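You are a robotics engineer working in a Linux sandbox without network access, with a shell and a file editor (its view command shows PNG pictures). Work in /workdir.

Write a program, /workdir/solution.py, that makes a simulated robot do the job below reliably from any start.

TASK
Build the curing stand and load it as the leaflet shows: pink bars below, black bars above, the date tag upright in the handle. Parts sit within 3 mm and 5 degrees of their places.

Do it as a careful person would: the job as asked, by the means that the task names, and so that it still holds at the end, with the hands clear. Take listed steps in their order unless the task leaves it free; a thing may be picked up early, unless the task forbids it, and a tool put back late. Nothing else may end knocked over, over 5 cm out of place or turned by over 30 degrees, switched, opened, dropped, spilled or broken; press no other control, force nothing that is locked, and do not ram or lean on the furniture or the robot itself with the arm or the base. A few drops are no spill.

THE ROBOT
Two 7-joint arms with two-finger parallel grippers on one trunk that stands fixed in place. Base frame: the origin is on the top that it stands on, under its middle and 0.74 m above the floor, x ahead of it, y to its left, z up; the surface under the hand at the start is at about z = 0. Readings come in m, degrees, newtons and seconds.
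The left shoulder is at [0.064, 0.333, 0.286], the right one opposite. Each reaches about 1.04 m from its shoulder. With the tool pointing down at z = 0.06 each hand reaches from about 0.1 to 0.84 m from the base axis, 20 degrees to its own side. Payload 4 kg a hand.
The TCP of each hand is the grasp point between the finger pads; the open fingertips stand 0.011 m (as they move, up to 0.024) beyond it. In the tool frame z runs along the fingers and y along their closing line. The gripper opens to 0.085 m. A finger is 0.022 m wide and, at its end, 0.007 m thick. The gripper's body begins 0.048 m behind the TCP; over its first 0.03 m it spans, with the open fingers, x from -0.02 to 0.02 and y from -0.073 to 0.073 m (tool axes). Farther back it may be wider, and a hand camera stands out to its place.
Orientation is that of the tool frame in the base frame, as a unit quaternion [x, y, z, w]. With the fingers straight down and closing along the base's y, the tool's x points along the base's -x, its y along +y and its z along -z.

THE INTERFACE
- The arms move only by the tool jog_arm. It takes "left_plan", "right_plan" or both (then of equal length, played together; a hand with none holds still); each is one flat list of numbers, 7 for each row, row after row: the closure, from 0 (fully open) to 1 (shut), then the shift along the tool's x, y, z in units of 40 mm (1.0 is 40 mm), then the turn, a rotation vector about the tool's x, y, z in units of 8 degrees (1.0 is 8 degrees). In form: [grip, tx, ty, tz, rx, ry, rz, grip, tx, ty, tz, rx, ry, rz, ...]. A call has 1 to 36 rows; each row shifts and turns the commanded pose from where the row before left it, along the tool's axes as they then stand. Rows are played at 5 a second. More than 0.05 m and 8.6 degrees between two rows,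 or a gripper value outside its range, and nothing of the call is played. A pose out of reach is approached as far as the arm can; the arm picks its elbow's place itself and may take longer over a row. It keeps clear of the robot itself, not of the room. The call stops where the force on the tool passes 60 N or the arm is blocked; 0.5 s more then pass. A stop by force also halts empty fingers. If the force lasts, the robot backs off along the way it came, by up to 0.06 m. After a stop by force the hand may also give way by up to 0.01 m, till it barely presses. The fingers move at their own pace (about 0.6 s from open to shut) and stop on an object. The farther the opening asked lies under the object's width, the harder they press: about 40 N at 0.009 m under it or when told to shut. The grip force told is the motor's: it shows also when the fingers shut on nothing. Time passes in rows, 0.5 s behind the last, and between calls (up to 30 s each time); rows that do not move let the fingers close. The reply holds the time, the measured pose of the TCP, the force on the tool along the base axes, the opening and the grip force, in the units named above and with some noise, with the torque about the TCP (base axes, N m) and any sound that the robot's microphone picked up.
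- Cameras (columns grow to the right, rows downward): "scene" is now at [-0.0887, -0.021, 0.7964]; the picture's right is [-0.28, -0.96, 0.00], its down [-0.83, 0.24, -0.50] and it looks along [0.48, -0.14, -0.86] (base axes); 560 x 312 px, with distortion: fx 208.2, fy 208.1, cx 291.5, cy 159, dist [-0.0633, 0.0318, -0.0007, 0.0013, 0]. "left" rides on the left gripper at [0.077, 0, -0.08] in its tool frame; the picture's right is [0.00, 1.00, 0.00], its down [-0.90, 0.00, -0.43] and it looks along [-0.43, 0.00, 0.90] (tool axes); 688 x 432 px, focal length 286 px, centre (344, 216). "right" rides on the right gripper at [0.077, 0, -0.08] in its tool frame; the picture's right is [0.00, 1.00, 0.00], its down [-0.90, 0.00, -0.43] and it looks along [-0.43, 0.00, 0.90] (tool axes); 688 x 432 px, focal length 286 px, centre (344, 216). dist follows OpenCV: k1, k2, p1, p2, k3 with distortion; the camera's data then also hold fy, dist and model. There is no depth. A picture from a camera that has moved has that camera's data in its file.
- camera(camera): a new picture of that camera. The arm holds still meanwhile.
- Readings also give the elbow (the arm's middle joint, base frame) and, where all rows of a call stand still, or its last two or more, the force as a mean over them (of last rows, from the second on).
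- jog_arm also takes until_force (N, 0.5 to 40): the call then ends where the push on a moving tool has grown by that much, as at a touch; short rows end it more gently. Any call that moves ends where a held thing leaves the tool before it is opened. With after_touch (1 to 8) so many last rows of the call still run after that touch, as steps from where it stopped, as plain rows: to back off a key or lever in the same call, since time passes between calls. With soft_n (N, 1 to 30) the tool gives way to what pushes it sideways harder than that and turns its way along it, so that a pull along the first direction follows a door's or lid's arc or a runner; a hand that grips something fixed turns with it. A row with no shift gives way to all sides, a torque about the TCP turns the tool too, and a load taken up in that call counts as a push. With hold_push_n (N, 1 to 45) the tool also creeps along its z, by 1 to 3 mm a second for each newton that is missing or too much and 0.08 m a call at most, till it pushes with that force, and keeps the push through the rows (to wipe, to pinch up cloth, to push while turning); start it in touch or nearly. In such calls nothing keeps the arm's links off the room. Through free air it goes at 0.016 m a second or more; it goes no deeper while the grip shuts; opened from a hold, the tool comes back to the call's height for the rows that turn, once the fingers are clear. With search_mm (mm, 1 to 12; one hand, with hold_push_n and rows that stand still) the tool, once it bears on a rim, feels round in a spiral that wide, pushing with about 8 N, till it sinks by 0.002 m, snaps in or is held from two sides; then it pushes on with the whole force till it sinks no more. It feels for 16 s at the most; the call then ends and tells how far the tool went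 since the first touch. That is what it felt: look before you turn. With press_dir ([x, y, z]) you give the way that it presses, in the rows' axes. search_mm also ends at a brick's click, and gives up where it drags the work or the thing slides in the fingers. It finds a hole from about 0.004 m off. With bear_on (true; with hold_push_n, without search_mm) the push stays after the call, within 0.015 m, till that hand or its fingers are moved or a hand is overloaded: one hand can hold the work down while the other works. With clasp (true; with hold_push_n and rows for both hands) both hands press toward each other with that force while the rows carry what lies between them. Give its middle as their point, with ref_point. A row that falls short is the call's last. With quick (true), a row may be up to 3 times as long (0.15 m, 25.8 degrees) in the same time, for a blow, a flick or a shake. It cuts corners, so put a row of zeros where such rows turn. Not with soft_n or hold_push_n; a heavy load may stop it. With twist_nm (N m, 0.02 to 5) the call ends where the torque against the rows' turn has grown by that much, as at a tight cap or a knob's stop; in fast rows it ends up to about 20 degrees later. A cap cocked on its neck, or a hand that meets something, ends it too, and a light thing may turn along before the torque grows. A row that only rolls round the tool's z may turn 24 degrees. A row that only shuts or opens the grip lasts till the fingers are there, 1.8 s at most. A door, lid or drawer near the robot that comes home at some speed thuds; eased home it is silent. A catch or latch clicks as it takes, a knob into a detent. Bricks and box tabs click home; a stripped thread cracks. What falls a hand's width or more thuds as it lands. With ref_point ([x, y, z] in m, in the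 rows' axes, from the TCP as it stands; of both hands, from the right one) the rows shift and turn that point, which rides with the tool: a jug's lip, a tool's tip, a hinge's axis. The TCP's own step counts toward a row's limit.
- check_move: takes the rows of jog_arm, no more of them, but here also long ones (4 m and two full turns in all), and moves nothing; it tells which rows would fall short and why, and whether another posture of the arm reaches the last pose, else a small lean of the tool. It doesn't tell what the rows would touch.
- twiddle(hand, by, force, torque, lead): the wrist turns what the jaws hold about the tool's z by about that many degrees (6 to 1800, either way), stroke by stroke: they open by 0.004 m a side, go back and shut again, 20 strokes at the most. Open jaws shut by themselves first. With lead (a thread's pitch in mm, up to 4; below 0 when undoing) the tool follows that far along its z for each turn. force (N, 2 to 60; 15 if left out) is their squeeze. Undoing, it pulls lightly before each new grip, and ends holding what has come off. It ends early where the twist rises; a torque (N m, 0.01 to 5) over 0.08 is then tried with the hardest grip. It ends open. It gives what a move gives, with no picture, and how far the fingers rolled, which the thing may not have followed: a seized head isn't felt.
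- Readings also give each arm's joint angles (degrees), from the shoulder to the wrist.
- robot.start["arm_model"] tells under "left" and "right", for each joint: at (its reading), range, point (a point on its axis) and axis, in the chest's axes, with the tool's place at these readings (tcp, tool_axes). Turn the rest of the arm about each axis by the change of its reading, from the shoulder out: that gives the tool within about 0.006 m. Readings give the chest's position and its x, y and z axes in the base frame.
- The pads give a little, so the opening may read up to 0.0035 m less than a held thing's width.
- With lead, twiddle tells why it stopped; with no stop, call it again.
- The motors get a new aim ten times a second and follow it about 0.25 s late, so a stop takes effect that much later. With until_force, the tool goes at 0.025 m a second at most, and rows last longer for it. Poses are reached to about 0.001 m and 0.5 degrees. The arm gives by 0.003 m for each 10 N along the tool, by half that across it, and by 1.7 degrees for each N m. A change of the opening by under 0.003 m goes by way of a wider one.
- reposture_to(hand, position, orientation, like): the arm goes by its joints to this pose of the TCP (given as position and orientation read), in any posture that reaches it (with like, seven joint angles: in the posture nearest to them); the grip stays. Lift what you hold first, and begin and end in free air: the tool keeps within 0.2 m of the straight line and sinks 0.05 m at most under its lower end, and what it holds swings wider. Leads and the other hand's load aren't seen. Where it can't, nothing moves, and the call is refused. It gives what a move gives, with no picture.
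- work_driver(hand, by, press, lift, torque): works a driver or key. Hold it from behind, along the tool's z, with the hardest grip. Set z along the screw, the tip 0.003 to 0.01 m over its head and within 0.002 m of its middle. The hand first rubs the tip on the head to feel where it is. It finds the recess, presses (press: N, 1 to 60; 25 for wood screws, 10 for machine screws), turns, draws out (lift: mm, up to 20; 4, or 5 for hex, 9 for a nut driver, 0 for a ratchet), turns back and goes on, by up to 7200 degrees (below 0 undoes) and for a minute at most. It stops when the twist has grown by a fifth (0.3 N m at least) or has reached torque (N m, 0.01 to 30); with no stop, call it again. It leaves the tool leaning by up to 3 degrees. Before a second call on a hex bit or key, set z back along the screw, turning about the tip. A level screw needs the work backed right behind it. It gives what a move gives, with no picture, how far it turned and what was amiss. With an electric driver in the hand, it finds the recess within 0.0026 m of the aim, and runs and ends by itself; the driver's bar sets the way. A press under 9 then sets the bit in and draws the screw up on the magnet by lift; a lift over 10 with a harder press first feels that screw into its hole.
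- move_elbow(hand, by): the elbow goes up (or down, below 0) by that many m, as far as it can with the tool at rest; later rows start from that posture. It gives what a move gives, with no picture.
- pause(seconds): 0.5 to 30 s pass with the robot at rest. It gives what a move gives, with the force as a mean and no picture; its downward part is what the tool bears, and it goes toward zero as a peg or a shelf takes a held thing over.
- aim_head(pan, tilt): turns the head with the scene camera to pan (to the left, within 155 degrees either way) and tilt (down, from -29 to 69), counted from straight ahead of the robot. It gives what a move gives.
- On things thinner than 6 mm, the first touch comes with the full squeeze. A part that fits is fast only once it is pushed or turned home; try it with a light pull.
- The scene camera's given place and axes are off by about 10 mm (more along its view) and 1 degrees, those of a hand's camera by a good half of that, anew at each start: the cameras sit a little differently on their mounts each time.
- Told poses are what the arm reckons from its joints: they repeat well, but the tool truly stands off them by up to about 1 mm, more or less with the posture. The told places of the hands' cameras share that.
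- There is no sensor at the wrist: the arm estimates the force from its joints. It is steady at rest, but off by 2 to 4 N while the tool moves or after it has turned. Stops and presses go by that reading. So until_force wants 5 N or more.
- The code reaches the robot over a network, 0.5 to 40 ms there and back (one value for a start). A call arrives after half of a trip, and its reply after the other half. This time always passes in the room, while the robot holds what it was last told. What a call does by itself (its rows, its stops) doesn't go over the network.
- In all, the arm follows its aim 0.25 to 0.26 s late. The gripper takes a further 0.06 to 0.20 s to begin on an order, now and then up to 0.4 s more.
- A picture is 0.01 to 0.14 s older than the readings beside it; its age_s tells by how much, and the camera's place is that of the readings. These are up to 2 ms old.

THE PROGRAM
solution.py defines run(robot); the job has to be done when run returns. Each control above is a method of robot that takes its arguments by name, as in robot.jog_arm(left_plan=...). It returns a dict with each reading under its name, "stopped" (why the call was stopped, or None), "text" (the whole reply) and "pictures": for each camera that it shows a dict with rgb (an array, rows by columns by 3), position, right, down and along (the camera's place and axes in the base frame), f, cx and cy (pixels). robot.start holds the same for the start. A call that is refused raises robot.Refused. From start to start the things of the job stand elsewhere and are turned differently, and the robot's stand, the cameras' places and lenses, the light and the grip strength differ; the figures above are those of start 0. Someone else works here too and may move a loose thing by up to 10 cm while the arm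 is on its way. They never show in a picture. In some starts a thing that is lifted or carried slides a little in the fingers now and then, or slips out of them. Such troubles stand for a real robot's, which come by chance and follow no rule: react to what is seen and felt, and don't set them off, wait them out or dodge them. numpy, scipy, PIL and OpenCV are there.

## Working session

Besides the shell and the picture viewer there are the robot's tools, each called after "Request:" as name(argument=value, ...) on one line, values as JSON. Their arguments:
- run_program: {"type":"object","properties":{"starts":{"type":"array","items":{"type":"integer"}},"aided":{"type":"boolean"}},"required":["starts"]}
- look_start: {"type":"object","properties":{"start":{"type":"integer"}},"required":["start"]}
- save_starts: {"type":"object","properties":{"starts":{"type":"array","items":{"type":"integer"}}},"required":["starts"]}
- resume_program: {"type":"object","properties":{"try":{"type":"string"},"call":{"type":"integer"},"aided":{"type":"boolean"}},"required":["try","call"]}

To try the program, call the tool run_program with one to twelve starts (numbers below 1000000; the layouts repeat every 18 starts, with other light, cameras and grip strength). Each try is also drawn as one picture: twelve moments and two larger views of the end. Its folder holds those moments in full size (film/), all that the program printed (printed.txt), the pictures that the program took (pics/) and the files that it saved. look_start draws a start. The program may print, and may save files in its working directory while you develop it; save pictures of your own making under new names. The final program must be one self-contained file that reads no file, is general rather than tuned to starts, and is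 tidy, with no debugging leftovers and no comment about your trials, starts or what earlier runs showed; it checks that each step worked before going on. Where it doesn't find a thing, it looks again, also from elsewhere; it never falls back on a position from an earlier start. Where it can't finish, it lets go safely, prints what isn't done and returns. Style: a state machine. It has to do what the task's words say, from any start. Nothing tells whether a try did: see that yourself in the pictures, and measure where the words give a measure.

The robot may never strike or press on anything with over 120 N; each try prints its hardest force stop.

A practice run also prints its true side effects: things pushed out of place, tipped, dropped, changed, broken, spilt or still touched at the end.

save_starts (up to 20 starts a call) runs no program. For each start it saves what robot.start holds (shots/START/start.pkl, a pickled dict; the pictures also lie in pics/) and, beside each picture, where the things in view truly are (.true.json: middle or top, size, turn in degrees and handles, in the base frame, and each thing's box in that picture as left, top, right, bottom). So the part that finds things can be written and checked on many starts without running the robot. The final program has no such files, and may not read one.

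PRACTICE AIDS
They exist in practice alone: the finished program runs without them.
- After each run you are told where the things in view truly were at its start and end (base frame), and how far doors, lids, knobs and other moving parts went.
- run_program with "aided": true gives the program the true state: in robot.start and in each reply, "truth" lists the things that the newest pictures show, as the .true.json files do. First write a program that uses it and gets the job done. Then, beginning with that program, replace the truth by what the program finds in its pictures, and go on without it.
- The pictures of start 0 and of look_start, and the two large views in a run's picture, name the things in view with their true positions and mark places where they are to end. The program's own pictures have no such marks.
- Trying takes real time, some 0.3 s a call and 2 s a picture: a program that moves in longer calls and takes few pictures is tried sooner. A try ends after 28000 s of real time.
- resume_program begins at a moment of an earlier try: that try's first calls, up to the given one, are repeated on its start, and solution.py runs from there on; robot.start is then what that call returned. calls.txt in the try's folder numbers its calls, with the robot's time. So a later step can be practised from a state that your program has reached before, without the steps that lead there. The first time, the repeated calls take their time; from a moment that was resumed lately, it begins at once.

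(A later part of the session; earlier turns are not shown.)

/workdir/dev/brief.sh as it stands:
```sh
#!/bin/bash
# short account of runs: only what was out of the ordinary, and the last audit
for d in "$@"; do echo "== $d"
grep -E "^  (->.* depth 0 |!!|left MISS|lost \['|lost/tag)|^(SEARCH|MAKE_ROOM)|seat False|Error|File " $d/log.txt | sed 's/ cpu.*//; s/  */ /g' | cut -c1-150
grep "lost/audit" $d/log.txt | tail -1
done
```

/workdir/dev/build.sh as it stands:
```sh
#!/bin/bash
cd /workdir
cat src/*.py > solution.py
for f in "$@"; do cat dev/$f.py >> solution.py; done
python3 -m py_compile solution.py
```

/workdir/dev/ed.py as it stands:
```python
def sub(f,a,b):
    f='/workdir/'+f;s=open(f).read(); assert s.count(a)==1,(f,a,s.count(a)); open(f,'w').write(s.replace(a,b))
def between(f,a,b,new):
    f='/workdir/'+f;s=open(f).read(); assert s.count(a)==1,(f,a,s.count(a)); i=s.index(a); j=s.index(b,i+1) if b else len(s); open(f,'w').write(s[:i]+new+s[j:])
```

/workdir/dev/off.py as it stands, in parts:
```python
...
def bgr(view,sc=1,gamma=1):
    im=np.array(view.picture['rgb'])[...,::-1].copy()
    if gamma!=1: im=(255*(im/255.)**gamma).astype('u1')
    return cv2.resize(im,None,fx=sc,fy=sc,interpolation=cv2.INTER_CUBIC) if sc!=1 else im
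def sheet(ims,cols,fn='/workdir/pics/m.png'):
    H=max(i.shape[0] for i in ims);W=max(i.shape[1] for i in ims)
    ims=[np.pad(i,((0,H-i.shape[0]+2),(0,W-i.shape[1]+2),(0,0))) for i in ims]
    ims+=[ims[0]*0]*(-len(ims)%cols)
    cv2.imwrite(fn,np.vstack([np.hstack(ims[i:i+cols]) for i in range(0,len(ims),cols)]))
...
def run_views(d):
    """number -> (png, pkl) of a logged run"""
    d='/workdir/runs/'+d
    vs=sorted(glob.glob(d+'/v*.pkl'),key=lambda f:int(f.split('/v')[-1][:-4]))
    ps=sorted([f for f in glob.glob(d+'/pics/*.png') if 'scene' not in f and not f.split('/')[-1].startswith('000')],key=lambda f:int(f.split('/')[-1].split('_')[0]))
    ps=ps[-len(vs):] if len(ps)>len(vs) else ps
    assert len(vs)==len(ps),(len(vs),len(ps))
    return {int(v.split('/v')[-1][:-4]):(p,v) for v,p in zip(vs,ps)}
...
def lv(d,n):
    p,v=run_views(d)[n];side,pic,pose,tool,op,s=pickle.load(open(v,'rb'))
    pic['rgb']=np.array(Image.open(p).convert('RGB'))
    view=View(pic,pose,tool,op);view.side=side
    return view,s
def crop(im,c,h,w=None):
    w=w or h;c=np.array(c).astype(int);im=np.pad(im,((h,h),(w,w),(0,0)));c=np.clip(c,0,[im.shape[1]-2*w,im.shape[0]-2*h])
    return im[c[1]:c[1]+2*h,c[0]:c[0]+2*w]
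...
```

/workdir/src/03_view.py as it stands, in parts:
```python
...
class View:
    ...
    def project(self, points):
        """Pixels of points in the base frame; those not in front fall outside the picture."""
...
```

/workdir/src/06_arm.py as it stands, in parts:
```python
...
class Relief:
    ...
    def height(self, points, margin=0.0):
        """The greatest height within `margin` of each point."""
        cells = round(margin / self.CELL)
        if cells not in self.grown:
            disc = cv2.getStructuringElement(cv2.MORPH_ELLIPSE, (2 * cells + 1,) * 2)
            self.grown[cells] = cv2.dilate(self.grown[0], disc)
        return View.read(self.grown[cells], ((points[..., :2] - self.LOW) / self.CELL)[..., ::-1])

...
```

```bash
cd /workdir/dev; python - <<'E'
from ed import *
sub('src/06_arm.py','''            disc = cv2.getStructuringElement(cv2.MORPH_ELLIPSE, (2 * cells + 1,) * 2)
            self.grown[cells] = cv2.dilate(self.grown[0], disc)
''','''            squares, cross = int(0.42 * cells + 0.2), cv2.getStructuringElement(cv2.MORPH_CROSS, (3, 3))
            self.grown[cells] = cv2.dilate(cv2.dilate(self.grown[0], np.ones((2 * squares + 1,) * 2)), cross,
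                                           iterations=cells - squares)
''')
E
python - <<'E'
import cv2,numpy as np
for cells in (1,2,3,5,8):
    z=np.zeros((2*cells+1,)*2,np.float32);z[cells,cells]=1
    squares, cross = int(0.42 * cells + 0.2), cv2.getStructuringElement(cv2.MORPH_CROSS, (3, 3))
    a=cv2.dilate(cv2.dilate(z, np.ones((2 * squares + 1,) * 2)), cross,iterations=cells - squares)
    d=cv2.getStructuringElement(cv2.MORPH_ELLIPSE, (2 * cells + 1,) * 2)
    print(cells,squares,a.sum(),d.sum(),(a<d).sum(),(a>d).sum())
E
(timeout 560 python t_plan.py 0 1 2 3 4 5 6 7 8 > /tmp/p1.txt 2>&1 &  timeout 560 python t_plan.py 9 10 11 12 13 14 15 16 17 > /tmp/p2.txt 2>&1; wait); cat /tmp/p1.txt /tmp/p2.txt
```

```text
1 0 5.0 5 0 0
2 1 21.0 17 0 4
3 1 37.0 33 0 4
5 2 97.0 89 0 8
8 3 229.0 213 0 16
0 0 12s piL0.2 piL0.8 piL1.2/15 piR6.9/60w* piL1.5 poR0.0 poR0.1 poR0.7/20 poR0.7/20 upL0.3 blL0.0 blR0.4 blR1.0 blR1.2/15 daR2.0/30
0 1 13s piL0.2 piL0.8 piL1.2/15 piR4.8/75w* piR0.6 poR0.0 poR0.1 poR0.7/20 poR0.7/20 upL0.3 blL0.0 blR0.4 blR1.0 blR1.2/15 daR2.0/30
1 0 34s piL0.0 piL0.2 piL0.3 piR4.9/90w** piR2.3/30w poL0.3 poR0.4 poL0.4 poR0.5/10 upR0.4 blL0.2 blR0.8/15 blL1.1/15 blL6.1/105w** blL3.3/60w* blL0.5 daL0.8
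1 1 16s piL0.0 piL0.2 piL0.3 piL6.0/60w* piR0.6 poL0.3 poR0.4 poL0.4 poR0.5/10 upR0.4 blL0.2 blR0.8/15 blL1.1/15 blL3.7/60w* blL0.5 daL0.8
2 0 15s piR0.0 piR0.4 piL0.6 piL2.9/45w* piL0.2 poR0.2 poR0.3 poL0.5/10 poL0.5/10 upR0.3 blL0.0 blR0.1 blL1.3/15 blL1.3/15 daL0.2
2 1 14s piR0.0 piR0.4 piL0.6 piL3.8/60w* piL0.2 poR0.2 poR0.3 poL0.5/10 poL0.5/10 upR0.3 blL0.0 blR0.1 blL1.3/15 blL1.3/15 daL0.2
3 0 13s piR0.0 piL0.0 piL0.9 piL1.4w poR0.2 poR0.3 poL0.5/10 poL0.5/10 upR0.3 blL0.1 blR0.4/15 blL1.1/15 blL8.6/45w* blL0.6 daL0.2
3 1 25s piR0.0 piL0.0 piL0.9 piL1.4w poR0.2 poR0.3 poL0.5/10 poL0.5/10 upR0.3 blL0.1 blR0.4/15 blL1.1/15 blL11.6/120w** blL3.0/60w* blL0.6 daL0.2
4 0 14s piL0.1 piL0.9/15 piR1.2 piL1.5/15w poR0.2 poR0.3 poL0.5/10 poL0.5/10 upR0.3 blR0.1 blL0.2 blL1.2 blL1.7/30 daL0.2
5 0 17s piL0.1 piL0.2 piL2.3/30w piR4.4/45w* piL0.7 poL0.4 poL0.6/10 poR0.6/20 poR1.1 upR0.1 blL0.0 blR0.0 blR0.8 blL1.7/15w daL0.4
5 1 17s piL0.1 piL0.2 piL2.3/30w piR5.8/60w* piL0.7 poL0.4 poL0.6/10 poR0.6/20 poR1.1 upR0.1 blL0.0 blR0.0 blR0.8 blL1.7/15w daL0.4
6 0 23s piR0.0 piL0.5 piR1.2 piL2.2/15 poR0.0 poR0.4 poR0.7/20 poR0.8/20 upL0.2 blL0.0 blR0.0 blR2.0/30w blL5.7/90w** blL3.3/60w* blL0.6 daL1.7/15
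6 1 15s piR0.0 piL0.5 piR1.2 piL2.2/15 poR0.0 poR0.4 poR0.7/20 poR0.8/20 upL0.2 blL0.0 blR0.0 blR2.0/30w blR4.4/45w* blR0.6 daL1.7/15
7 0 25s piL0.0 piR0.0 piR1.0 piR1.8 poR0.3 poL0.4/10 poR0.4/10 poL0.4/10 upR0.0 blR0.0 blL0.0 blL1.5/15 blL6.1/105w** blL3.0/60w* blL0.6 daL0.5
7 1 16s piL0.0 piR0.0 piR1.0 piR1.8 poR0.3 poL0.4/10 poR0.4/10 poL0.4/10 upR0.0 blR0.0 blL0.0 blL1.5/15 blL3.5/60w* blL0.6 daL0.5
8 0 15s piL0.0 piR0.4/15 piL1.2/15 piL2.4/15w poL0.2 poR0.4 poL0.4 poR0.5/10 upL0.1 blR0.0 blR0.1 blR0.3 blL0.3 daL0.9
9 0 22s piR0.0 piR0.3 piR1.2 piR6.4/75w** piR3.9/45w* piR0.7 poL0.2 poR0.4 poL0.4 poR0.5/10 upL0.1 blR0.0 blL0.0 blL0.6 blR5.9/30w daL0.8
9 1 14s piR0.0 piR0.3 piR1.2 piR3.0/60w* piR0.4 poL0.2 poR0.4 poL0.4 poR0.5/10 upL0.1 blR0.0 blL0.0 blL0.6 blR5.9/30w daL0.8
10 0 12s piL0.0 piL0.0 piL0.6 piR0.7 poL0.4 poR0.6 poR0.6/20 poL0.7/20 upR0.1 blL0.3 blL0.9/30 blR1.0w blR8.0/60w* blL0.7 daL0.4
10 1 20s piL0.0 piL0.0 piL0.6 piR0.7 poL0.4 poR0.6 poR0.6/20 poL0.7/20 upR0.1 blL0.3 blL0.9/30 blR1.0w blR5.7/90w** blR3.3/60w* blR0.6 daL0.4
11 0 27s piL0.0 piL0.7 piR1.1/15 piR4.3w poR0.2 poR0.3 poL0.5/10 poL0.5/10 upR0.3 blL0.4/15 blL1.9/30w blR4.5/45w* blR0.2 blR5.9/90w** blR3.4/60w* blR1.0 daL0.2
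11 1 18s piL0.0 piL0.7 piR1.1/15 piR4.3w poR0.2 poR0.3 poL0.5/10 poL0.5/10 upR0.3 blL0.4/15 blL1.9/30w blL4.3/45w* blL0.2 blL4.6/60w* blL0.2 daL0.2
12 0 11s piR0.0 piL0.2 piR0.5 piR1.0 poL0.2 poR0.4 poL0.4 poR0.5/10 upR0.1 blR0.1 blL0.1 blL0.4 blR0.4 daL0.9
13 0 22s piL0.0 piR0.0 piL0.7 piL0.9 poL0.4 poL0.6/10 poR0.6/20 poR1.1 upR0.1 blL0.0 blR0.5/15 blL1.2/15 blR5.7/90w** blR3.4/60w* blR0.6 daL0.4
13 1 25s piL0.0 piR0.0 piL0.7 piL0.9 poL0.4 poL0.6/10 poR0.6/20 poR1.1 upR0.1 blL0.0 blR0.5/15 blL1.2/15 blR5.7/90w** blR3.4/60w* blR0.6 daL0.4
14 0 14s piL0.0 piR0.0 piL0.6 piL1.2 poR0.3 poL0.4/10 poR0.4/10 poL0.4/10 upR0.0 blR0.0 blL0.1 blR0.6 blL1.8/15w daL0.5
15 0 14s piR0.0 piL0.0 piL0.5 piL0.7/15 poR0.2 poR0.3 poL0.5/10 poL0.5/10 upL0.1 blR0.0 blL0.1 blR0.4 blL1.9/30 daL0.2
16 0 25s piL0.0 piR0.1 piR1.6/15 piL1.9/15 poR0.3 poL0.4/10 poR0.4/10 poL0.4/10 upR0.0 blR0.0 blL0.1 blR7.4/75w* blL0.6 blL5.4/90w** blL3.0/30w* blL0.6 daL0.5
16 1 51s piL0.0 piR0.1 piR1.6/15 piL1.9/15 poR0.3 poL0.4/10 poR0.4/10 poL0.4/10 upR0.0 blR0.0 blL0.1 blL5.3/90w** blL3.0/60w* blL0.6 blR5.5/90w** blR3.0/60w* blR0.6 daL0.5
17 0 27s piL0.0 piL0.2 piL0.8/15 piR1.5 poR0.2 poR0.3 poL0.5/10 poL0.5/10 upR0.3 blL0.0 blR0.0 blL0.8 blL5.1/105w** blL2.6/60w* blL0.2 daL0.2
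17 1 15s piL0.0 piL0.2 piL0.8/15 piR1.5 poR0.2 poR0.3 poL0.5/10 poL0.5/10 upR0.3 blL0.0 blR0.0 blL0.8 blL2.9/60w* blL0.2 daL0.2
```

```bash
cd /workdir; dev/build.sh log; ls runs | tail -5
```

```text
022_start24
022_start25
022_start26
022_start27
022_start29
```

Request:
run_program(starts=[21,27,30,31,32,33,34,35])

```text
start 21: the program ran to its end; ended at 1077 s after 567 calls; force stops 0; side effects: none; picture: runs/023_start21/film.png
truly, at the start (base frame, m): upper deck middle [0.209, 0.079, 0.035], turned -138.0 degrees; post middle [0.322, 0.285, 0.077], turned -90.0 degrees; post middle [0.322, 0.35, 0.077], turned -90.0 degrees; post middle [0.322, -0.145, 0.077], turned -90.0 degrees; post middle [0.322, -0.21, 0.077], turned -90.0 degrees; rose soap middle [0.367, 0.295, 0.051], turned -95.0 degrees; rose soap middle [0.231, -0.269, 0.051], turned 13.0 degrees; rose soap middle [0.413, 0.432, 0.051], turned -42.0 degrees; rose soap middle [0.408, -0.179, 0.051], turned 58.0 degrees; charcoal soap middle [0.586, -0.193, 0.014], turned -78.0 degrees; charcoal soap middle [0.24, 0.38, 0.051], turned 178.0 degrees; charcoal soap middle [0.332, -0.32, 0.051], turned 1.0 degrees; charcoal soap middle [0.332, 0.478, 0.051], turned 101.0 degrees; date tag middle [0.25, -0.177, 0.036], turned -90.0 degrees; lower deck middle [0.442, 0.07, 0.021], turned -90.0 degrees; leaflet middle [0.632, 0.07, 0.133], turned -90.0 degrees
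truly, at the end (base frame, m): upper deck middle [0.442, 0.071, 0.159], turned -90.0 degrees; post middle [0.399, 0.205, 0.083], turned 179.0 degrees; post middle [0.485, -0.064, 0.083], turned 80.0 degrees; post middle [0.399, -0.065, 0.083], turned -30.0 degrees; rose soap middle [0.442, 0.165, 0.069], turned 0.0 degrees; rose soap middle [0.443, 0.025, 0.069], turned 0.0 degrees; rose soap middle [0.442, 0.115, 0.069], turned 0.0 degrees; rose soap middle [0.442, -0.024, 0.069], turned 0.0 degrees; charcoal soap middle [0.442, 0.117, 0.181], turned -180.0 degrees; charcoal soap middle [0.443, -0.024, 0.181], turned 0.0 degrees; charcoal soap middle [0.442, 0.026, 0.181], turned -180.0 degrees; charcoal soap middle [0.443, 0.166, 0.181], turned -180.0 degrees; date tag middle [0.249, -0.055, 0.032], turned -75.0 degrees; washcloth middle [0.306, -0.803, 0.02], its own corners [[0.313, -0.807, 0.003], [0.36, -0.908, 0.003], [0.207, -0.781, 0.003], [0.35, -0.662, 0.004]], 32% lying open; slat middle [0.147, -0.715, 0.009], turned -92.0 degrees
carry: the left arm was stopped: stopped in row 13 (left hand): the held thing left the tool; the commanded pose is now the measured one
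found no way to take a date tag to its place
not in place: 1 x date tag

start 27: the program ran to its end; ended at 828 s after 468 calls; force stops 0; side effects: none; picture: runs/023_start27/film.png
truly, at the start (base frame, m): upper deck middle [0.282, -0.03, 0.035], turned -90.0 degrees; post middle [0.322, 0.185, 0.077], turned -90.0 degrees; post middle [0.322, 0.25, 0.077], turned -90.0 degrees; post middle [0.322, -0.245, 0.077], turned -90.0 degrees; post middle [0.322, -0.31, 0.077], turned -90.0 degrees; rose soap middle [0.271, 0.299, 0.051], turned 103.0 degrees; rose soap middle [0.573, -0.459, 0.014], turned 37.0 degrees; rose soap middle [0.234, 0.199, 0.051], turned 62.0 degrees; rose soap middle [0.429, -0.278, 0.051], turned -10.0 degrees; charcoal soap middle [0.148, -0.305, 0.042], turned 99.0 degrees; charcoal soap middle [0.458, 0.318, 0.051], turned -9.0 degrees; charcoal soap middle [0.443, -0.524, 0.042], turned 24.0 degrees; charcoal soap middle [0.337, 0.331, 0.051], turned 114.0 degrees; date tag middle [0.25, -0.277, 0.036], turned -90.0 degrees; leaflet middle [0.632, -0.03, 0.133], turned -90.0 degrees; lower deck middle [0.442, -0.03, 0.021], turned -90.0 degrees
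truly, at the end (base frame, m): upper deck middle [0.443, -0.03, 0.159], turned 90.0 degrees; post middle [0.485, 0.105, 0.083], turned 90.0 degrees; post middle [0.399, 0.105, 0.083], turned -121.0 degrees; post middle [0.485, -0.165, 0.083], turned 90.0 degrees; post middle [0.399, -0.165, 0.083], turned -60.0 degrees; rose soap middle [0.443, -0.125, 0.069], turned 0.0 degrees; rose soap middle [0.443, 0.066, 0.069], turned 180.0 degrees; rose soap middle [0.443, -0.074, 0.069], turned 0.0 degrees; rose soap middle [0.443, 0.015, 0.069], turned 0.0 degrees; charcoal soap middle [0.443, 0.015, 0.181], turned 180.0 degrees; charcoal soap middle [0.444, 0.064, 0.181], turned 0.0 degrees; charcoal soap middle [0.444, -0.125, 0.181], turned 0.0 degrees; charcoal soap middle [0.443, -0.075, 0.181], turned 180.0 degrees; date tag middle [0.443, -0.031, 0.196], turned 0.0 degrees; slat middle [0.147, -0.815, 0.009], turned -92.0 degrees; washcloth middle [0.306, -0.903, 0.02], its own corners [[0.314, -0.907, 0.003], [0.36, -1.008, 0.003], [0.207, -0.881, 0.003], [0.35, -0.762, 0.004]], 32% lying open
done

start 30: the program ran to its end; ended at 871 s after 478 calls; force stops 0; side effects: none; picture: runs/023_start30/film.png
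truly, at the start (base frame, m): upper deck middle [0.254, -0.003, 0.035], turned 87.0 degrees; post middle [0.322, 0.185, 0.077], turned -90.0 degrees; post middle [0.322, 0.25, 0.077], turned -90.0 degrees; post middle [0.322, -0.245, 0.077], turned -90.0 degrees; post middle [0.322, -0.31, 0.077], turned -90.0 degrees; rose soap middle [0.234, 0.239, 0.051], turned -37.0 degrees; rose soap middle [0.437, -0.235, 0.051], turned 0.0 degrees; rose soap middle [0.419, 0.204, 0.051], turned 169.0 degrees; rose soap middle [0.307, -0.392, 0.051], turned -151.0 degrees; charcoal soap middle [0.395, -0.404, 0.051], turned -94.0 degrees; charcoal soap middle [0.361, 0.29, 0.051], turned 178.0 degrees; charcoal soap middle [0.61, -0.393, 0.042], turned -91.0 degrees; charcoal soap middle [0.401, 0.364, 0.051], turned 79.0 degrees; date tag middle [0.249, -0.277, 0.036], turned -90.0 degrees; leaflet middle [0.632, -0.03, 0.133], turned -90.0 degrees; lower deck middle [0.442, -0.03, 0.021], turned -90.0 degrees
truly, at the end (base frame, m): upper deck middle [0.443, -0.03, 0.159], turned 90.0 degrees; post middle [0.485, 0.105, 0.083], turned 30.0 degrees; post middle [0.399, 0.105, 0.083], turned -120.0 degrees; post middle [0.485, -0.165, 0.083], turned -180.0 degrees; post middle [0.399, -0.165, 0.083], turned 75.0 degrees; rose soap middle [0.443, -0.074, 0.069], turned 180.0 degrees; rose soap middle [0.443, 0.015, 0.069], turned 0.0 degrees; rose soap middle [0.443, 0.065, 0.069], turned -180.0 degrees; rose soap middle [0.442, -0.124, 0.069], turned 0.0 degrees; charcoal soap middle [0.444, -0.125, 0.181], turned -180.0 degrees; charcoal soap middle [0.443, 0.065, 0.181], turned -180.0 degrees; charcoal soap middle [0.443, 0.015, 0.181], turned 0.0 degrees; charcoal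 soap middle [0.443, -0.075, 0.181], turned -180.0 degrees; date tag middle [0.442, -0.03, 0.196], turned 1.0 degrees; slat middle [0.147, -0.815, 0.009], turned -92.0 degrees; washcloth middle [0.306, -0.904, 0.02], its own corners [[0.313, -0.907, 0.003], [0.36, -1.008, 0.003], [0.207, -0.881, 0.003], [0.35, -0.762, 0.004]], 32% lying open
carry: the right arm was stopped: stopped in row 14 (right hand): the held thing left the tool; the commanded pose is now the measured one
check: the post is not where it was put
carry: the right arm was stopped: stopped in row 8 (right hand): the held thing left the tool; the commanded pose is now the measured one
carry: the right arm was stopped: stopped in row 12 (right hand): the held thing left the tool; the commanded pose is now the measured one
done

start 31: the program ran to its end; ended at 799 s after 449 calls; force stops 0; side effects: none; picture: runs/023_start31/film.png
truly, at the start (base frame, m): upper deck middle [0.232, 0.02, 0.035], turned -90.0 degrees; post middle [0.272, 0.235, 0.077], turned -90.0 degrees; post middle [0.272, 0.3, 0.077], turned -90.0 degrees; post middle [0.272, -0.195, 0.077], turned -90.0 degrees; post middle [0.272, -0.26, 0.077], turned -90.0 degrees; rose soap middle [0.351, 0.288, 0.051], turned -52.0 degrees; rose soap middle [0.121, -0.031, 0.042], turned -38.0 degrees; rose soap middle [0.538, 0.413, 0.042], turned -167.0 degrees; rose soap middle [0.377, -0.183, 0.051], turned -60.0 degrees; charcoal soap middle [0.545, -0.406, 0.014], turned 86.0 degrees; charcoal soap middle [0.267, 0.383, 0.051], turned 175.0 degrees; charcoal soap middle [0.285, -0.349, 0.051], turned -29.0 degrees; charcoal soap middle [0.423, 0.37, 0.051], turned 179.0 degrees; date tag middle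 [0.199, -0.227, 0.036], turned -90.0 degrees; lower deck middle [0.392, 0.02, 0.021], turned -90.0 degrees; leaflet middle [0.583, 0.039, 0.133], turned -91.0 degrees
truly, at the end (base frame, m): upper deck middle [0.392, 0.02, 0.159], turned -90.0 degrees; post middle [0.435, -0.115, 0.083], turned -150.0 degrees; post middle [0.349, 0.155, 0.083], turned 150.0 degrees; post middle [0.435, 0.155, 0.083], turned 90.0 degrees; post middle [0.349, -0.115, 0.083], turned -90.0 degrees; rose soap middle [0.392, -0.075, 0.069], turned 0.0 degrees; rose soap middle [0.392, 0.116, 0.069], turned 0.0 degrees; rose soap middle [0.392, -0.025, 0.069], turned -180.0 degrees; rose soap middle [0.392, 0.066, 0.069], turned 0.0 degrees; charcoal soap middle [0.393, 0.115, 0.181], turned 180.0 degrees; charcoal soap middle [0.39, -0.074, 0.181], turned 0.0 degrees; charcoal soap middle [0.391, 0.066, 0.181], turned 180.0 degrees; charcoal soap middle [0.393, -0.024, 0.181], turned 180.0 degrees; date tag middle [0.392, 0.021, 0.196], turned 180.0 degrees; washcloth middle [0.256, -0.854, 0.02], its own corners [[0.263, -0.857, 0.003], [0.31, -0.958, 0.003], [0.157, -0.831, 0.003], [0.3, -0.712, 0.004]], 32% lying open; slat middle [0.097, -0.765, 0.009], turned -92.0 degrees
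done

start 32: the program ran to its end; ended at 745 s after 421 calls; force stops 0; side effects: none; picture: runs/023_start32/film.png
truly, at the start (base frame, m): upper deck middle [0.282, 0.02, 0.035], turned -90.0 degrees; post middle [0.322, 0.235, 0.077], turned -90.0 degrees; post middle [0.322, 0.3, 0.077], turned -90.0 degrees; post middle [0.322, -0.195, 0.077], turned -90.0 degrees; post middle [0.322, -0.26, 0.077], turned -90.0 degrees; rose soap middle [0.513, 0.267, 0.051], turned 171.0 degrees; rose soap middle [0.488, -0.447, 0.042], turned -88.0 degrees; rose soap middle [0.502, 0.516, 0.042], turned 148.0 degrees; rose soap middle [0.134, -0.117, 0.042], turned 48.0 degrees; charcoal soap middle [0.404, -0.251, 0.051], turned -24.0 degrees; charcoal soap middle [0.256, 0.37, 0.051], turned 80.0 degrees; charcoal soap middle [0.494, -0.3, 0.051], turned -90.0 degrees; charcoal soap middle [0.39, 0.413, 0.051], turned -152.0 degrees; date tag middle [0.25, -0.227, 0.036], turned -90.0 degrees; lower deck middle [0.442, 0.02, 0.021], turned -90.0 degrees; leaflet middle [0.632, 0.02, 0.133], turned -90.0 degrees
truly, at the end (base frame, m): upper deck middle [0.442, 0.02, 0.159], turned -90.0 degrees; post middle [0.485, 0.155, 0.083], turned 30.0 degrees; post middle [0.399, 0.155, 0.083], turned 180.0 degrees; post middle [0.399, -0.115, 0.083], turned 180.0 degrees; rose soap middle [0.443, 0.114, 0.069], turned -180.0 degrees; rose soap middle [0.443, -0.024, 0.069], turned 0.0 degrees; rose soap middle [0.443, 0.065, 0.069], turned 180.0 degrees; rose soap middle [0.442, -0.075, 0.069], turned 180.0 degrees; charcoal soap middle [0.442, 0.065, 0.181], turned 0.0 degrees; charcoal soap middle [0.442, -0.024, 0.181], turned 180.0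 degrees; charcoal soap middle [0.442, -0.074, 0.181], turned 0.0 degrees; charcoal soap middle [0.443, 0.115, 0.181], turned -180.0 degrees; date tag middle [0.442, 0.02, 0.196], turned 180.0 degrees; washcloth middle [0.306, -0.853, 0.02], its own corners [[0.313, -0.857, 0.003], [0.36, -0.958, 0.003], [0.207, -0.831, 0.003], [0.35, -0.712, 0.004]], 32% lying open; slat middle [0.147, -0.765, 0.009], turned -92.0 degrees
grasp: the fingers met something on their way to the upper deck
done

start 33: the program ran to its end; ended at 1081 s after 553 calls; force stops 0; side effects: none; picture: runs/023_start33/film.png
truly, at the start (base frame, m): upper deck middle [0.236, 0.015, 0.035], turned 88.0 degrees; post middle [0.322, 0.285, 0.077], turned -90.0 degrees; post middle [0.322, 0.35, 0.077], turned -90.0 degrees; post middle [0.322, -0.145, 0.077], turned -90.0 degrees; post middle [0.322, -0.21, 0.077], turned -90.0 degrees; rose soap middle [0.559, 0.586, 0.042], turned 104.0 degrees; rose soap middle [0.539, -0.239, 0.042], turned 86.0 degrees; rose soap middle [0.476, 0.268, 0.051], turned 167.0 degrees; rose soap middle [0.105, -0.199, 0.042], turned 131.0 degrees; charcoal soap middle [0.427, -0.216, 0.051], turned 128.0 degrees; charcoal soap middle [0.227, 0.327, 0.051], turned -123.0 degrees; charcoal soap middle [0.361, -0.346, 0.051], turned 115.0 degrees; charcoal soap middle [0.358, 0.468, 0.051], turned -99.0 degrees; date tag middle [0.25, -0.177, 0.036], turned -90.0 degrees; lower deck middle [0.442, 0.07, 0.021], turned -90.0 degrees; curing stand board middle [0.367, 0.07, 0.014], turned -90.0 degrees
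truly, at the end (base frame, m): upper deck middle [0.442, 0.07, 0.159], turned 90.0 degrees; post middle [0.399, 0.205, 0.083], turned 180.0 degrees; post middle [0.484, -0.065, 0.083], turned -120.0 degrees; post middle [0.398, -0.065, 0.083], turned -151.0 degrees; rose soap middle [0.442, 0.025, 0.069], turned 0.0 degrees; rose soap middle [0.44, -0.026, 0.069], turned -180.0 degrees; rose soap middle [0.442, 0.115, 0.069], turned 180.0 degrees; rose soap middle [0.443, 0.165, 0.069], turned 0.0 degrees; charcoal soap middle [0.443, -0.024, 0.181], turned 180.0 degrees; charcoal soap middle [0.324, 0.25, 0.038], turned -90.0 degrees; charcoal soap middle [0.443, 0.026, 0.181], turned -180.0 degrees; charcoal soap middle [0.444, 0.166, 0.181], turned 180.0 degrees; date tag middle [0.25, -0.177, 0.036], turned -90.0 degrees; washcloth middle [0.306, -0.803, 0.02], its own corners [[0.313, -0.807, 0.003], [0.36, -0.908, 0.003], [0.207, -0.781, 0.003], [0.35, -0.662, 0.004]], 32% lying open; slat middle [0.147, -0.715, 0.009], turned -92.0 degrees
carry: the left arm was stopped: stopped in row 8 (left hand): the held thing left the tool; the commanded pose is now the measured one
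carry: the left arm was stopped: stopped in row 7 (left hand): the held thing left the tool; the commanded pose is now the measured one
carry: the left arm was stopped: stopped in row 13 (left hand): the held thing left the tool; the commanded pose is now the measured one
carry: the left arm was stopped: stopped in row 14 (left hand): the held thing left the tool; the commanded pose is now the measured one
found no way to take a black bar to its place
not in place: 1 x black bar, 1 x date tag

start 34: the program ran to its end; ended at 869 s after 478 calls; force stops 0; side effects: none; picture: runs/023_start34/film.png
truly, at the start (base frame, m): upper deck middle [0.306, 0.003, 0.035], turned 88.0 degrees; post middle [0.322, 0.235, 0.077], turned -90.0 degrees; post middle [0.322, 0.3, 0.077], turned -90.0 degrees; post middle [0.322, -0.195, 0.077], turned -90.0 degrees; post middle [0.322, -0.26, 0.077], turned -90.0 degrees; rose soap middle [0.282, 0.37, 0.051], turned 1.0 degrees; rose soap middle [0.372, -0.468, 0.042], turned -132.0 degrees; rose soap middle [0.445, 0.326, 0.051], turned -132.0 degrees; rose soap middle [0.304, -0.322, 0.051], turned 27.0 degrees; charcoal soap middle [0.47, -0.29, 0.051], turned -155.0 degrees; charcoal soap middle [0.334, 0.527, 0.042], turned 113.0 degrees; charcoal soap middle [0.585, -0.348, 0.014], turned -72.0 degrees; charcoal soap middle [0.58, 0.351, 0.014], turned 80.0 degrees; date tag middle [0.25, -0.227, 0.036], turned -90.0 degrees; lower deck middle [0.442, 0.02, 0.021], turned -90.0 degrees; leaflet middle [0.632, 0.02, 0.133], turned -90.0 degrees
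truly, at the end (base frame, m): upper deck middle [0.443, 0.021, 0.159], turned 90.0 degrees; post middle [0.485, 0.155, 0.083], turned 30.0 degrees; post middle [0.399, 0.155, 0.083], turned -120.0 degrees; post middle [0.485, -0.115, 0.083], turned 90.0 degrees; post middle [0.399, -0.115, 0.083], turned 180.0 degrees; rose soap middle [0.443, -0.074, 0.069], turned 0.0 degrees; rose soap middle [0.443, -0.024, 0.069], turned 0.0 degrees; rose soap middle [0.443, 0.065, 0.069], turned -180.0 degrees; rose soap middle [0.442, 0.116, 0.069], turned 0.0 degrees; charcoal soap middle [0.444, -0.074, 0.181], turned -180.0 degrees; charcoal soap middle [0.444, 0.116, 0.181], turned -180.0 degrees; charcoal soap middle [0.443, -0.024, 0.181], turned 0.0 degrees; charcoal soap middle [0.443, 0.066, 0.181], turned 0.0 degrees; date tag middle [0.443, 0.02, 0.196], turned 180.0 degrees; washcloth middle [0.306, -0.853, 0.02], its own corners [[0.313, -0.857, 0.003], [0.36, -0.958, 0.003], [0.207, -0.831, 0.003], [0.35, -0.712, 0.004]], 32% lying open; slat middle [0.147, -0.765, 0.009], turned -92.0 degrees
done

start 35: the program ran to its end; ended at 953 s after 530 calls; force stops 0; side effects: none; picture: runs/023_start35/film.png
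truly, at the start (base frame, m): upper deck middle [0.21, 0.082, 0.035], turned 139.0 degrees; post middle [0.322, 0.285, 0.077], turned -90.0 degrees; post middle [0.322, 0.35, 0.077], turned -90.0 degrees; post middle [0.322, -0.145, 0.077], turned -90.0 degrees; post middle [0.322, -0.21, 0.077], turned -90.0 degrees; rose soap middle [0.279, 0.447, 0.051], turned 92.0 degrees; rose soap middle [0.23, -0.12, 0.051], turned -6.0 degrees; rose soap middle [0.38, 0.377, 0.051], turned -111.0 degrees; rose soap middle [0.342, -0.285, 0.051], turned -166.0 degrees; charcoal soap middle [0.453, -0.321, 0.051], turned -150.0 degrees; charcoal soap middle [0.572, 0.389, 0.014], turned 55.0 degrees; charcoal soap middle [0.09, -0.149, 0.042], turned 101.0 degrees; charcoal soap middle [0.425, 0.49, 0.051], turned 102.0 degrees; date tag middle [0.25, -0.177, 0.036], turned -90.0 degrees; lower deck middle [0.442, 0.07, 0.021], turned -90.0 degrees; curing stand board middle [0.367, 0.07, 0.014], turned -90.0 degrees
truly, at the end (base frame, m): upper deck middle [0.442, 0.07, 0.159], turned 90.0 degrees; post middle [0.485, 0.205, 0.083], turned -30.0 degrees; post middle [0.399, 0.205, 0.083], turned 179.0 degrees; post middle [0.485, -0.065, 0.083], turned -60.0 degrees; post middle [0.399, -0.065, 0.083], turned 120.0 degrees; rose soap middle [0.442, 0.165, 0.069], turned 0.0 degrees; rose soap middle [0.443, 0.025, 0.069], turned -180.0 degrees; rose soap middle [0.442, 0.115, 0.069], turned -180.0 degrees; rose soap middle [0.443, -0.025, 0.069], turned 180.0 degrees; charcoal soap middle [0.443, -0.025, 0.181], turned 180.0 degrees; charcoal soap middle [0.443, 0.114, 0.181], turned 0.0 degrees; charcoal soap middle [0.443, 0.025, 0.181], turned 180.0 degrees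; charcoal soap middle [0.444, 0.165, 0.181], turned 180.0 degrees; date tag middle [0.443, 0.07, 0.196], turned 0.0 degrees; washcloth middle [0.306, -0.803, 0.02], its own corners [[0.313, -0.807, 0.003], [0.36, -0.908, 0.003], [0.207, -0.781, 0.003], [0.35, -0.662, 0.004]], 32% lying open; slat middle [0.147, -0.715, 0.009], turned -92.0 degrees
carry: the right arm was stopped: stopped in row 15 (right hand): the held thing left the tool; the commanded pose is now the measured one
carry: the left arm was stopped: stopped in row 7 (left hand): the held thing left the tool; the commanded pose is now the measured one
done
```

```bash
cd /workdir; dev/brief.sh runs/023_start21 runs/023_start30 runs/023_start33 runs/023_start35 runs/023_start32 runs/023_start27 runs/023_start31 runs/023_start34
```

```text
== runs/023_start21
 !! held black bar True #281 [ 0.3 -0.1 4.9 0. -0.9 -0. ]
 left MISS
 left MISS
 left MISS
 -> black bar 13 left cost 11.2 lean 120 width 75 depth 0 from [ 585.63 -192.42 14.48] to [500.59 570.23 14. ]
 !! Setback('the left arm was stopped: stopped in row 13 (left hand): the held thing left the tool; the commanded pose is now the measured one')
SEARCH (#431)
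 lost ['date tag']
SEARCH (#454)
 lost ['date tag']
SEARCH (#478)
 lost ['date tag']
SEARCH (#500)
 lost ['date tag']
SEARCH (#521)
 lost ['date tag']
SEARCH (#542)
 lost ['date tag']
MAKE_ROOM (#566)
  lost/audit bl0.9/0.2 bl1.6/0.4 bl0.6/0.7 bl1.4/0.8
== runs/023_start30
 !! Setback('the right arm was stopped: stopped in row 14 (right hand): the held thing left the tool; the commanded pose is now the measured one')
SEARCH (#222)
 lost ['post']
SEARCH (#243)
 !! Setback('the post is not where it was put')
SEARCH (#273)
 left MISS
 !! held upper deck True #296 [-0.1 0. 4. 0.2 -0.3 0. ]
 !! Setback('the right arm was stopped: stopped in row 8 (right hand): the held thing left the tool; the commanded pose is now the measured one')
SEARCH (#326)
 !! Setback('the right arm was stopped: stopped in row 12 (right hand): the held thing left the tool; the commanded pose is now the measured one')
SEARCH (#342)
 lost/tag top -0.2
  lost/audit da0.2/1.1 bl1.6/0.4 bl0.4/0.8 bl0.7/2.2 bl0.7/0.2
== runs/023_start33
 !! held pink bar False #52 [0. 0. 0. 0. 0. 0.]
 !! held pink bar True #56 [-1.6 0. 13.2 0. 0.2 -0. ]
 !! Setback('the left arm was stopped: stopped in row 8 (left hand): the held thing left the tool; the commanded pose is now the measured one')
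SEARCH (#76)
 !! Setback('the left arm was stopped: stopped in row 7 (left hand): the held thing left the tool; the commanded pose is now the measured one')
SEARCH (#275)
 !! held black bar True #322 [-0. 0. 5. 0.1 0.6 0. ]
 !! Setback('the left arm was stopped: stopped in row 13 (left hand): the held thing left the tool; the commanded pose is now the measured one')
SEARCH (#370)
 !! Setback('the left arm was stopped: stopped in row 14 (left hand): the held thing left the tool; the commanded pose is now the measured one')
SEARCH (#414)
 lost ['black bar']
SEARCH (#437)
 lost ['black bar']
SEARCH (#463)
 lost ['black bar']
SEARCH (#484)
 lost ['black bar']
SEARCH (#507)
 lost ['black bar']
SEARCH (#528)
 lost ['black bar']
MAKE_ROOM (#552)
  lost/audit up0.9/0.2
== runs/023_start35
 !! Setback('the right arm was stopped: stopped in row 15 (right hand): the held thing left the tool; the commanded pose is now the measured one')
SEARCH (#289)
 !! held black bar True #331 [ 0. 0.1 6.3 0.1 -0. 0.1]
 !! Setback('the left arm was stopped: stopped in row 7 (left hand): the held thing left the tool; the commanded pose is now the measured one')
SEARCH (#353)
 -> black bar 13 left cost 5.4 lean 120 width 75 depth 0 from [573.58 388.33 13.83] to [401.38 569.85 14. ]
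 -> black bar 13 left cost 2.9 lean 45 width 75 depth 0 from [401.15 569.86 13.64] to [501.4 549.97 41.5 ]
 -> black bar 4 left cost 5.8 lean 90 width 75 depth 0 from [ 17.37 -105.37 13.06] to [501.38 569.97 14. ]
 !! held black bar True #435 [-0. -0.1 4.6 0. 6.2 0.1]
 -> black bar 4 left cost 2.6 lean 60 width 75 depth 0 from [502.4 570.16 13.74] to [501.4 549.97 41.5 ]
 lost/tag top 0.1
  lost/audit da1.0/1.5 bl0.3/0.4 bl1.0/0.3 bl1.3/0.5 bl0.6/0.9
== runs/023_start32
 !! Setback('the fingers met something on their way to the upper deck')
SEARCH (#250)
 lost/tag top 0.1
  lost/audit da0.6/1.5 bl1.0/0.8 bl0.8/0.5 bl0.9/0.7 bl0.7/0.9
== runs/023_start27
 -> pink bar 3 right cost 7.4 lean 75 width 75 depth 0 from [ 573.87 -458.01 14.28] to [ 442.7 -389.42 23. ]
 -> pink bar 3 right cost 5.0 lean 45 width 75 depth 0 from [ 443.47 -388.96 23.12] to [141.18 189.79 41.5 ]
 -> black bar 10 right cost 3.4 lean 45 width 75 depth 0 from [ 147.75 -305.42 41.9 ] to [261.6 30.11 50.5 ]
 lost/tag top -0.6
  lost/audit da1.0/0.4 bl0.3/0.4 bl1.5/0.5 bl0.2/0.9 bl1.0/0.6
== runs/023_start31
 -> black bar 13 right cost 6.0 lean 90 width 75 depth 0 from [ 544.98 -406.06 14.08] to [231.93 60.27 23. ]
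 -> black bar 13 right cost 3.6 lean 60 width 75 depth 0 from [231.32 60.33 22.77] to [ 451.76 -479.8 41.5 ]
 lost/tag top 0.4
  lost/audit da0.8/1.1 bl1.1/0.2 bl1.3/0.5 bl0.8/1.1 bl0.8/0.4
== runs/023_start34
 !! held pink bar True #127 [-0.3 0. 2.7 0. -3.9 0. ]
 -> black bar 13 left cost 5.0 lean 90 width 75 depth 0 from [580.1 351.73 13.72] to [521.12 521.32 14. ]
 -> black bar 10 right cost 5.1 lean 90 width 75 depth 0 from [ 585.4 -347.45 13.27] to [141.74 140.7 14. ]
 -> black bar 10 right cost 2.6 lean 60 width 75 depth 0 from [141.7 141.35 14.16] to [ 462.43 -278.78 50.5 ]
 lost/tag top -0.7
  lost/audit da1.2/1.1 bl1.3/0.4 bl0.8/0.4 bl0.4/0.8 bl0.6/1.0
```

```bash
cd /workdir; for d in 21 30 33 35; do echo == $d; grep -n -E "^  ->|left the tool" runs/023_start$d/log.txt | grep -B1 "STOP" | grep -v '^--' | sed 's/ cpu.*//; s/  */ /g; s/STOP.*row/row/; s/(.*//' | cut -c1-190; done
```

```text
== 21
1041: -> date tag 1 left cost 0.2 lean 0 width 50 depth 12 from [ 248.65 -177.57 35.25] to [442.78 71.62 196.8 ]
1060: #429 753s jog_arm l rows=22 p=[244.9 81.7 185.6] F=[ 2. -1. -2.] w=39.4 g=0 J=[ 30 11 -26 121 6 49 79] row 13 
== 30
488: -> post 11 right cost 0.4 lean 10 width 18 depth 16 from [ 321.45 -309.64 77.45] to [ 399.31 -165.2 83.42]
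507: #220 410s jog_arm r rows=20 p=[ 416.8 -204.7 251. ] F=[ 1. -0. -1.] w=7.2 g=0 J=[ 21 13 9 103 -10 66 -70] row 14 
745: -> black bar 4 right cost 0.1 lean 0 width 28 depth 6 from [ 394.84 -403.86 50.08] to [ 442.82 -125.08 181.45]
764: #324 608s jog_arm r rows=20 p=[ 422.1 -352.3 217.3] F=[-2. 0. -1.] w=17.2 g=0 J=[ 9 13 15 109 -4 58 -66] row 8 
777: -> black bar 4 right cost 0.2 lean 0 width 28 depth 6 from [ 397.29 -402.67 49.7 ] to [ 442.82 -125.08 181.45]
795: #340 636s jog_arm r rows=20 p=[ 446.1 -264.3 223.3] F=[-1. 0. -0.] w=17.2 g=0 J=[ 6 17 -4 103 1 60 29] row 12 
== 33
130: -> pink bar 6 left cost 0.0 lean 0 width 28 depth 6 from [475.7 268.38 51.01] to [441.3 115.28 68.69]
149: #74 164s jog_arm l rows=12 p=[465. 188.3 215.5] F=[ 0. 2. -0.] w=17.3 g=0 J=[ 7 23 -17 97 8 62 -21] row 8 
628: -> upper deck 0 left cost 0.1 lean 0 width 14 depth 16 from [235.99 15.43 21.48] to [441.55 70.61 144.96]
650: #273 505s jog_arm l rows=31 p=[240.7 22.1 188.5] F=[-1. 2. -0.] w=3.6 g=0 J=[ 37 18 -28 112 11 53 103] row 7 
858: -> black bar 4 left cost 0.1 lean 0 width 28 depth 6 from [357.93 468.45 50.34] to [442.1 165.91 181.44]
877: #368 669s jog_arm l rows=21 p=[436.7 316.1 218.6] F=[-1. -1. -0.] w=17.3 g=0 J=[ 18 15 20 107 -6 59 49] row 13 
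956: -> black bar 13 left cost 2.1 lean 30 width 28 depth 6 from [227.28 327.49 50.9 ] to [442.6 115.39 181.06]
974: #410 734s jog_arm l rows=36 p=[211.5 305.8 229.9] F=[ 0. -2. -1.] w=17.3 g=0 J=[ -2 -10 12 133 -11 67 23] row 14 
== 35
636: -> black bar 7 right cost 0.0 lean 0 width 28 depth 6 from [ 453.53 -321.09 50.46] to [442.13 -25.57 181.72]
655: #287 518s jog_arm r rows=17 p=[441.6 -33.7 273.4] F=[ 2. 1. -0.] w=17.3 g=0 J=[ 35 26 -4 80 2 75 -39] row 15 
797: -> black bar 4 left cost 0.6 lean 0 width 28 depth 6 from [ 90.2 -149.59 42.29] to [443.02 114.15 181.5 ]
816: #351 622s jog_arm l rows=21 p=[ 123.6 -105.5 219. ] F=[-0. 0. -3.] w=17.3 g=0 J=[ 78 22 -4 96 1 61 -10] row 7 
```

```bash
cd /workdir/dev; cat > t_x.py <<'E'
from off import *
ims=[]
for d,pt,n0 in (('023_start33',(0.324,0.25,0.038),414),('023_start21',(0.249,-0.055,0.032),431),('023_start30',(0.41,-0.2,0.03),222)):
    ns=[n for n in run_views(d) if n>n0][:6]
    k=0
    for n in ns:
        v,s=lv(d,n);q=v.project(np.array(pt))
        if 20<q[0]<668 and 20<q[1]<412 and k<3:
            im=crop(bgr(v,2),2*q,150,200).copy();cv2.putText(im,d[-2:]+' #%d'%n,(5,20),0,0.6,(0,255,255),2);ims.append(im);k+=1
    ims+=[ims[0]*0]*(3-k)
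sheet(ims,3)
E
python t_x.py; sed -n '507,530p' ../runs/023_start30/log.txt | cut -c1-120 | grep -v jog_arm; grep -n -A3 "^  -> post" ../runs/023_start30/log.txt | grep -e '->' | cut -c1-170
```

```text
      text ['heard: thud']
  !! Setback('the right arm was stopped: stopped in row 14 (right hand): the held thing left the tool; the commanded pos
RECOVER (#220)
CHOOSE (#222)
SEARCH (#222)
   #224 look right
   #226 look right
      fit upper deck s=0.81 n=460 d [ 1.55 -0.86  0.14 -0.02  0.42  0.01] sig [0.66 0.72 0.84 0.25 0.39 0.24] at [255.1 
      fit post s=0.74 n=90 d [ 0.76  0.06  0.02  0.11  0.15 -0.01] sig [0.43 1.94 1.11 0.87 0.57 2.29] at [484.73 105.42
      fit black bar s=0.80 n=100 d [-0.11 -0.8  -0.   -0.24 -0.08 -0.1 ] sig [0.91 1.27 1.23 0.76 0.59 1.02] at [ 609.89
      fit post s=0.00 n=0 d [0. 0. 0. 0. 0. 0.] sig [1000.  1000.  1000.    57.3   57.3   57.3] at [489.98 261.98  18.  
      fit post s=0.49 n=112 d [ 0.71 -2.91 -1.09  0.09 -0.17 -2.  ] sig [0.43 2.58 3.15 1.76 3.44 0.7 ] at [490.68 -36.9
      fit post s=0.43 n=125 d [ 0.63  2.53  1.65  0.4   0.01 -1.68] sig [0.42 2.98 3.09 1.7  3.44 0.59] at [490.61  -3.4
      fit post s=0.27 n=112 d [ 0.19 -0.47 -0.35 -0.07  0.65 -1.29] sig [2.28 2.87 2.91 3.43 2.5  2.51] at [246.17  29.5
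      fit post s=0.38 n=125 d [ 0.82 -0.86 -0.49 -0.2   0.03 -1.75] sig [0.45 3.27 3.13 2.16 3.44 0.7 ] at [490.79  17.1
      fit post s=0.40 n=97 d [-2.6   0.11 -0.13 -0.13  0.01  3.15] sig [0.67 3.66 3.34 3.11 3.44 1.19] at [491.37  74.09
      fit post s=0.48 n=108 d [ 0.86 -0.14 -0.33 -0.87 -0.01 -2.01] sig [0.47 3.32 2.97 1.79 3.44 0.77] at [490.83  49.8
      fit post s=0.32 n=73 d [-0.18  1.88  1.4  -0.99 -0.01 -0.34] sig [2.21 3.99 3.21 2.94 3.44 2.77] at [489.79 123.86
      fit post s=0.46 n=89 d [ 1.03 -2.69 -2.01  1.36  0.02 -1.05] sig [0.8  3.73 3.25 2.99 3.44 1.31] at [491.    91.29
303:  -> post 5 left cost 0.2 lean 0 width 18 depth 16 from [321.34 185.49  77.54] to [484.41 105.63  83.31] cpu 1.8
363:  -> post 2 left cost 0.4 lean 0 width 18 depth 16 from [321.43 250.58  77.44] to [398.19 105.54  83.42] cpu 1.1
427:  -> post 8 right cost 0.4 lean 10 width 18 depth 16 from [ 321.4  -244.72   77.55] to [ 483.61 -164.8    83.35] cpu 0.7
488:  -> post 11 right cost 0.4 lean 10 width 18 depth 16 from [ 321.45 -309.64   77.45] to [ 399.31 -165.2    83.42] cpu 0.4
573:  -> post 11 right cost 6.7 lean 75 width 18 depth 16 from [ 365.06 -200.64   18.44] to [ 399.31 -165.2    83.42] cpu 0.2
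```

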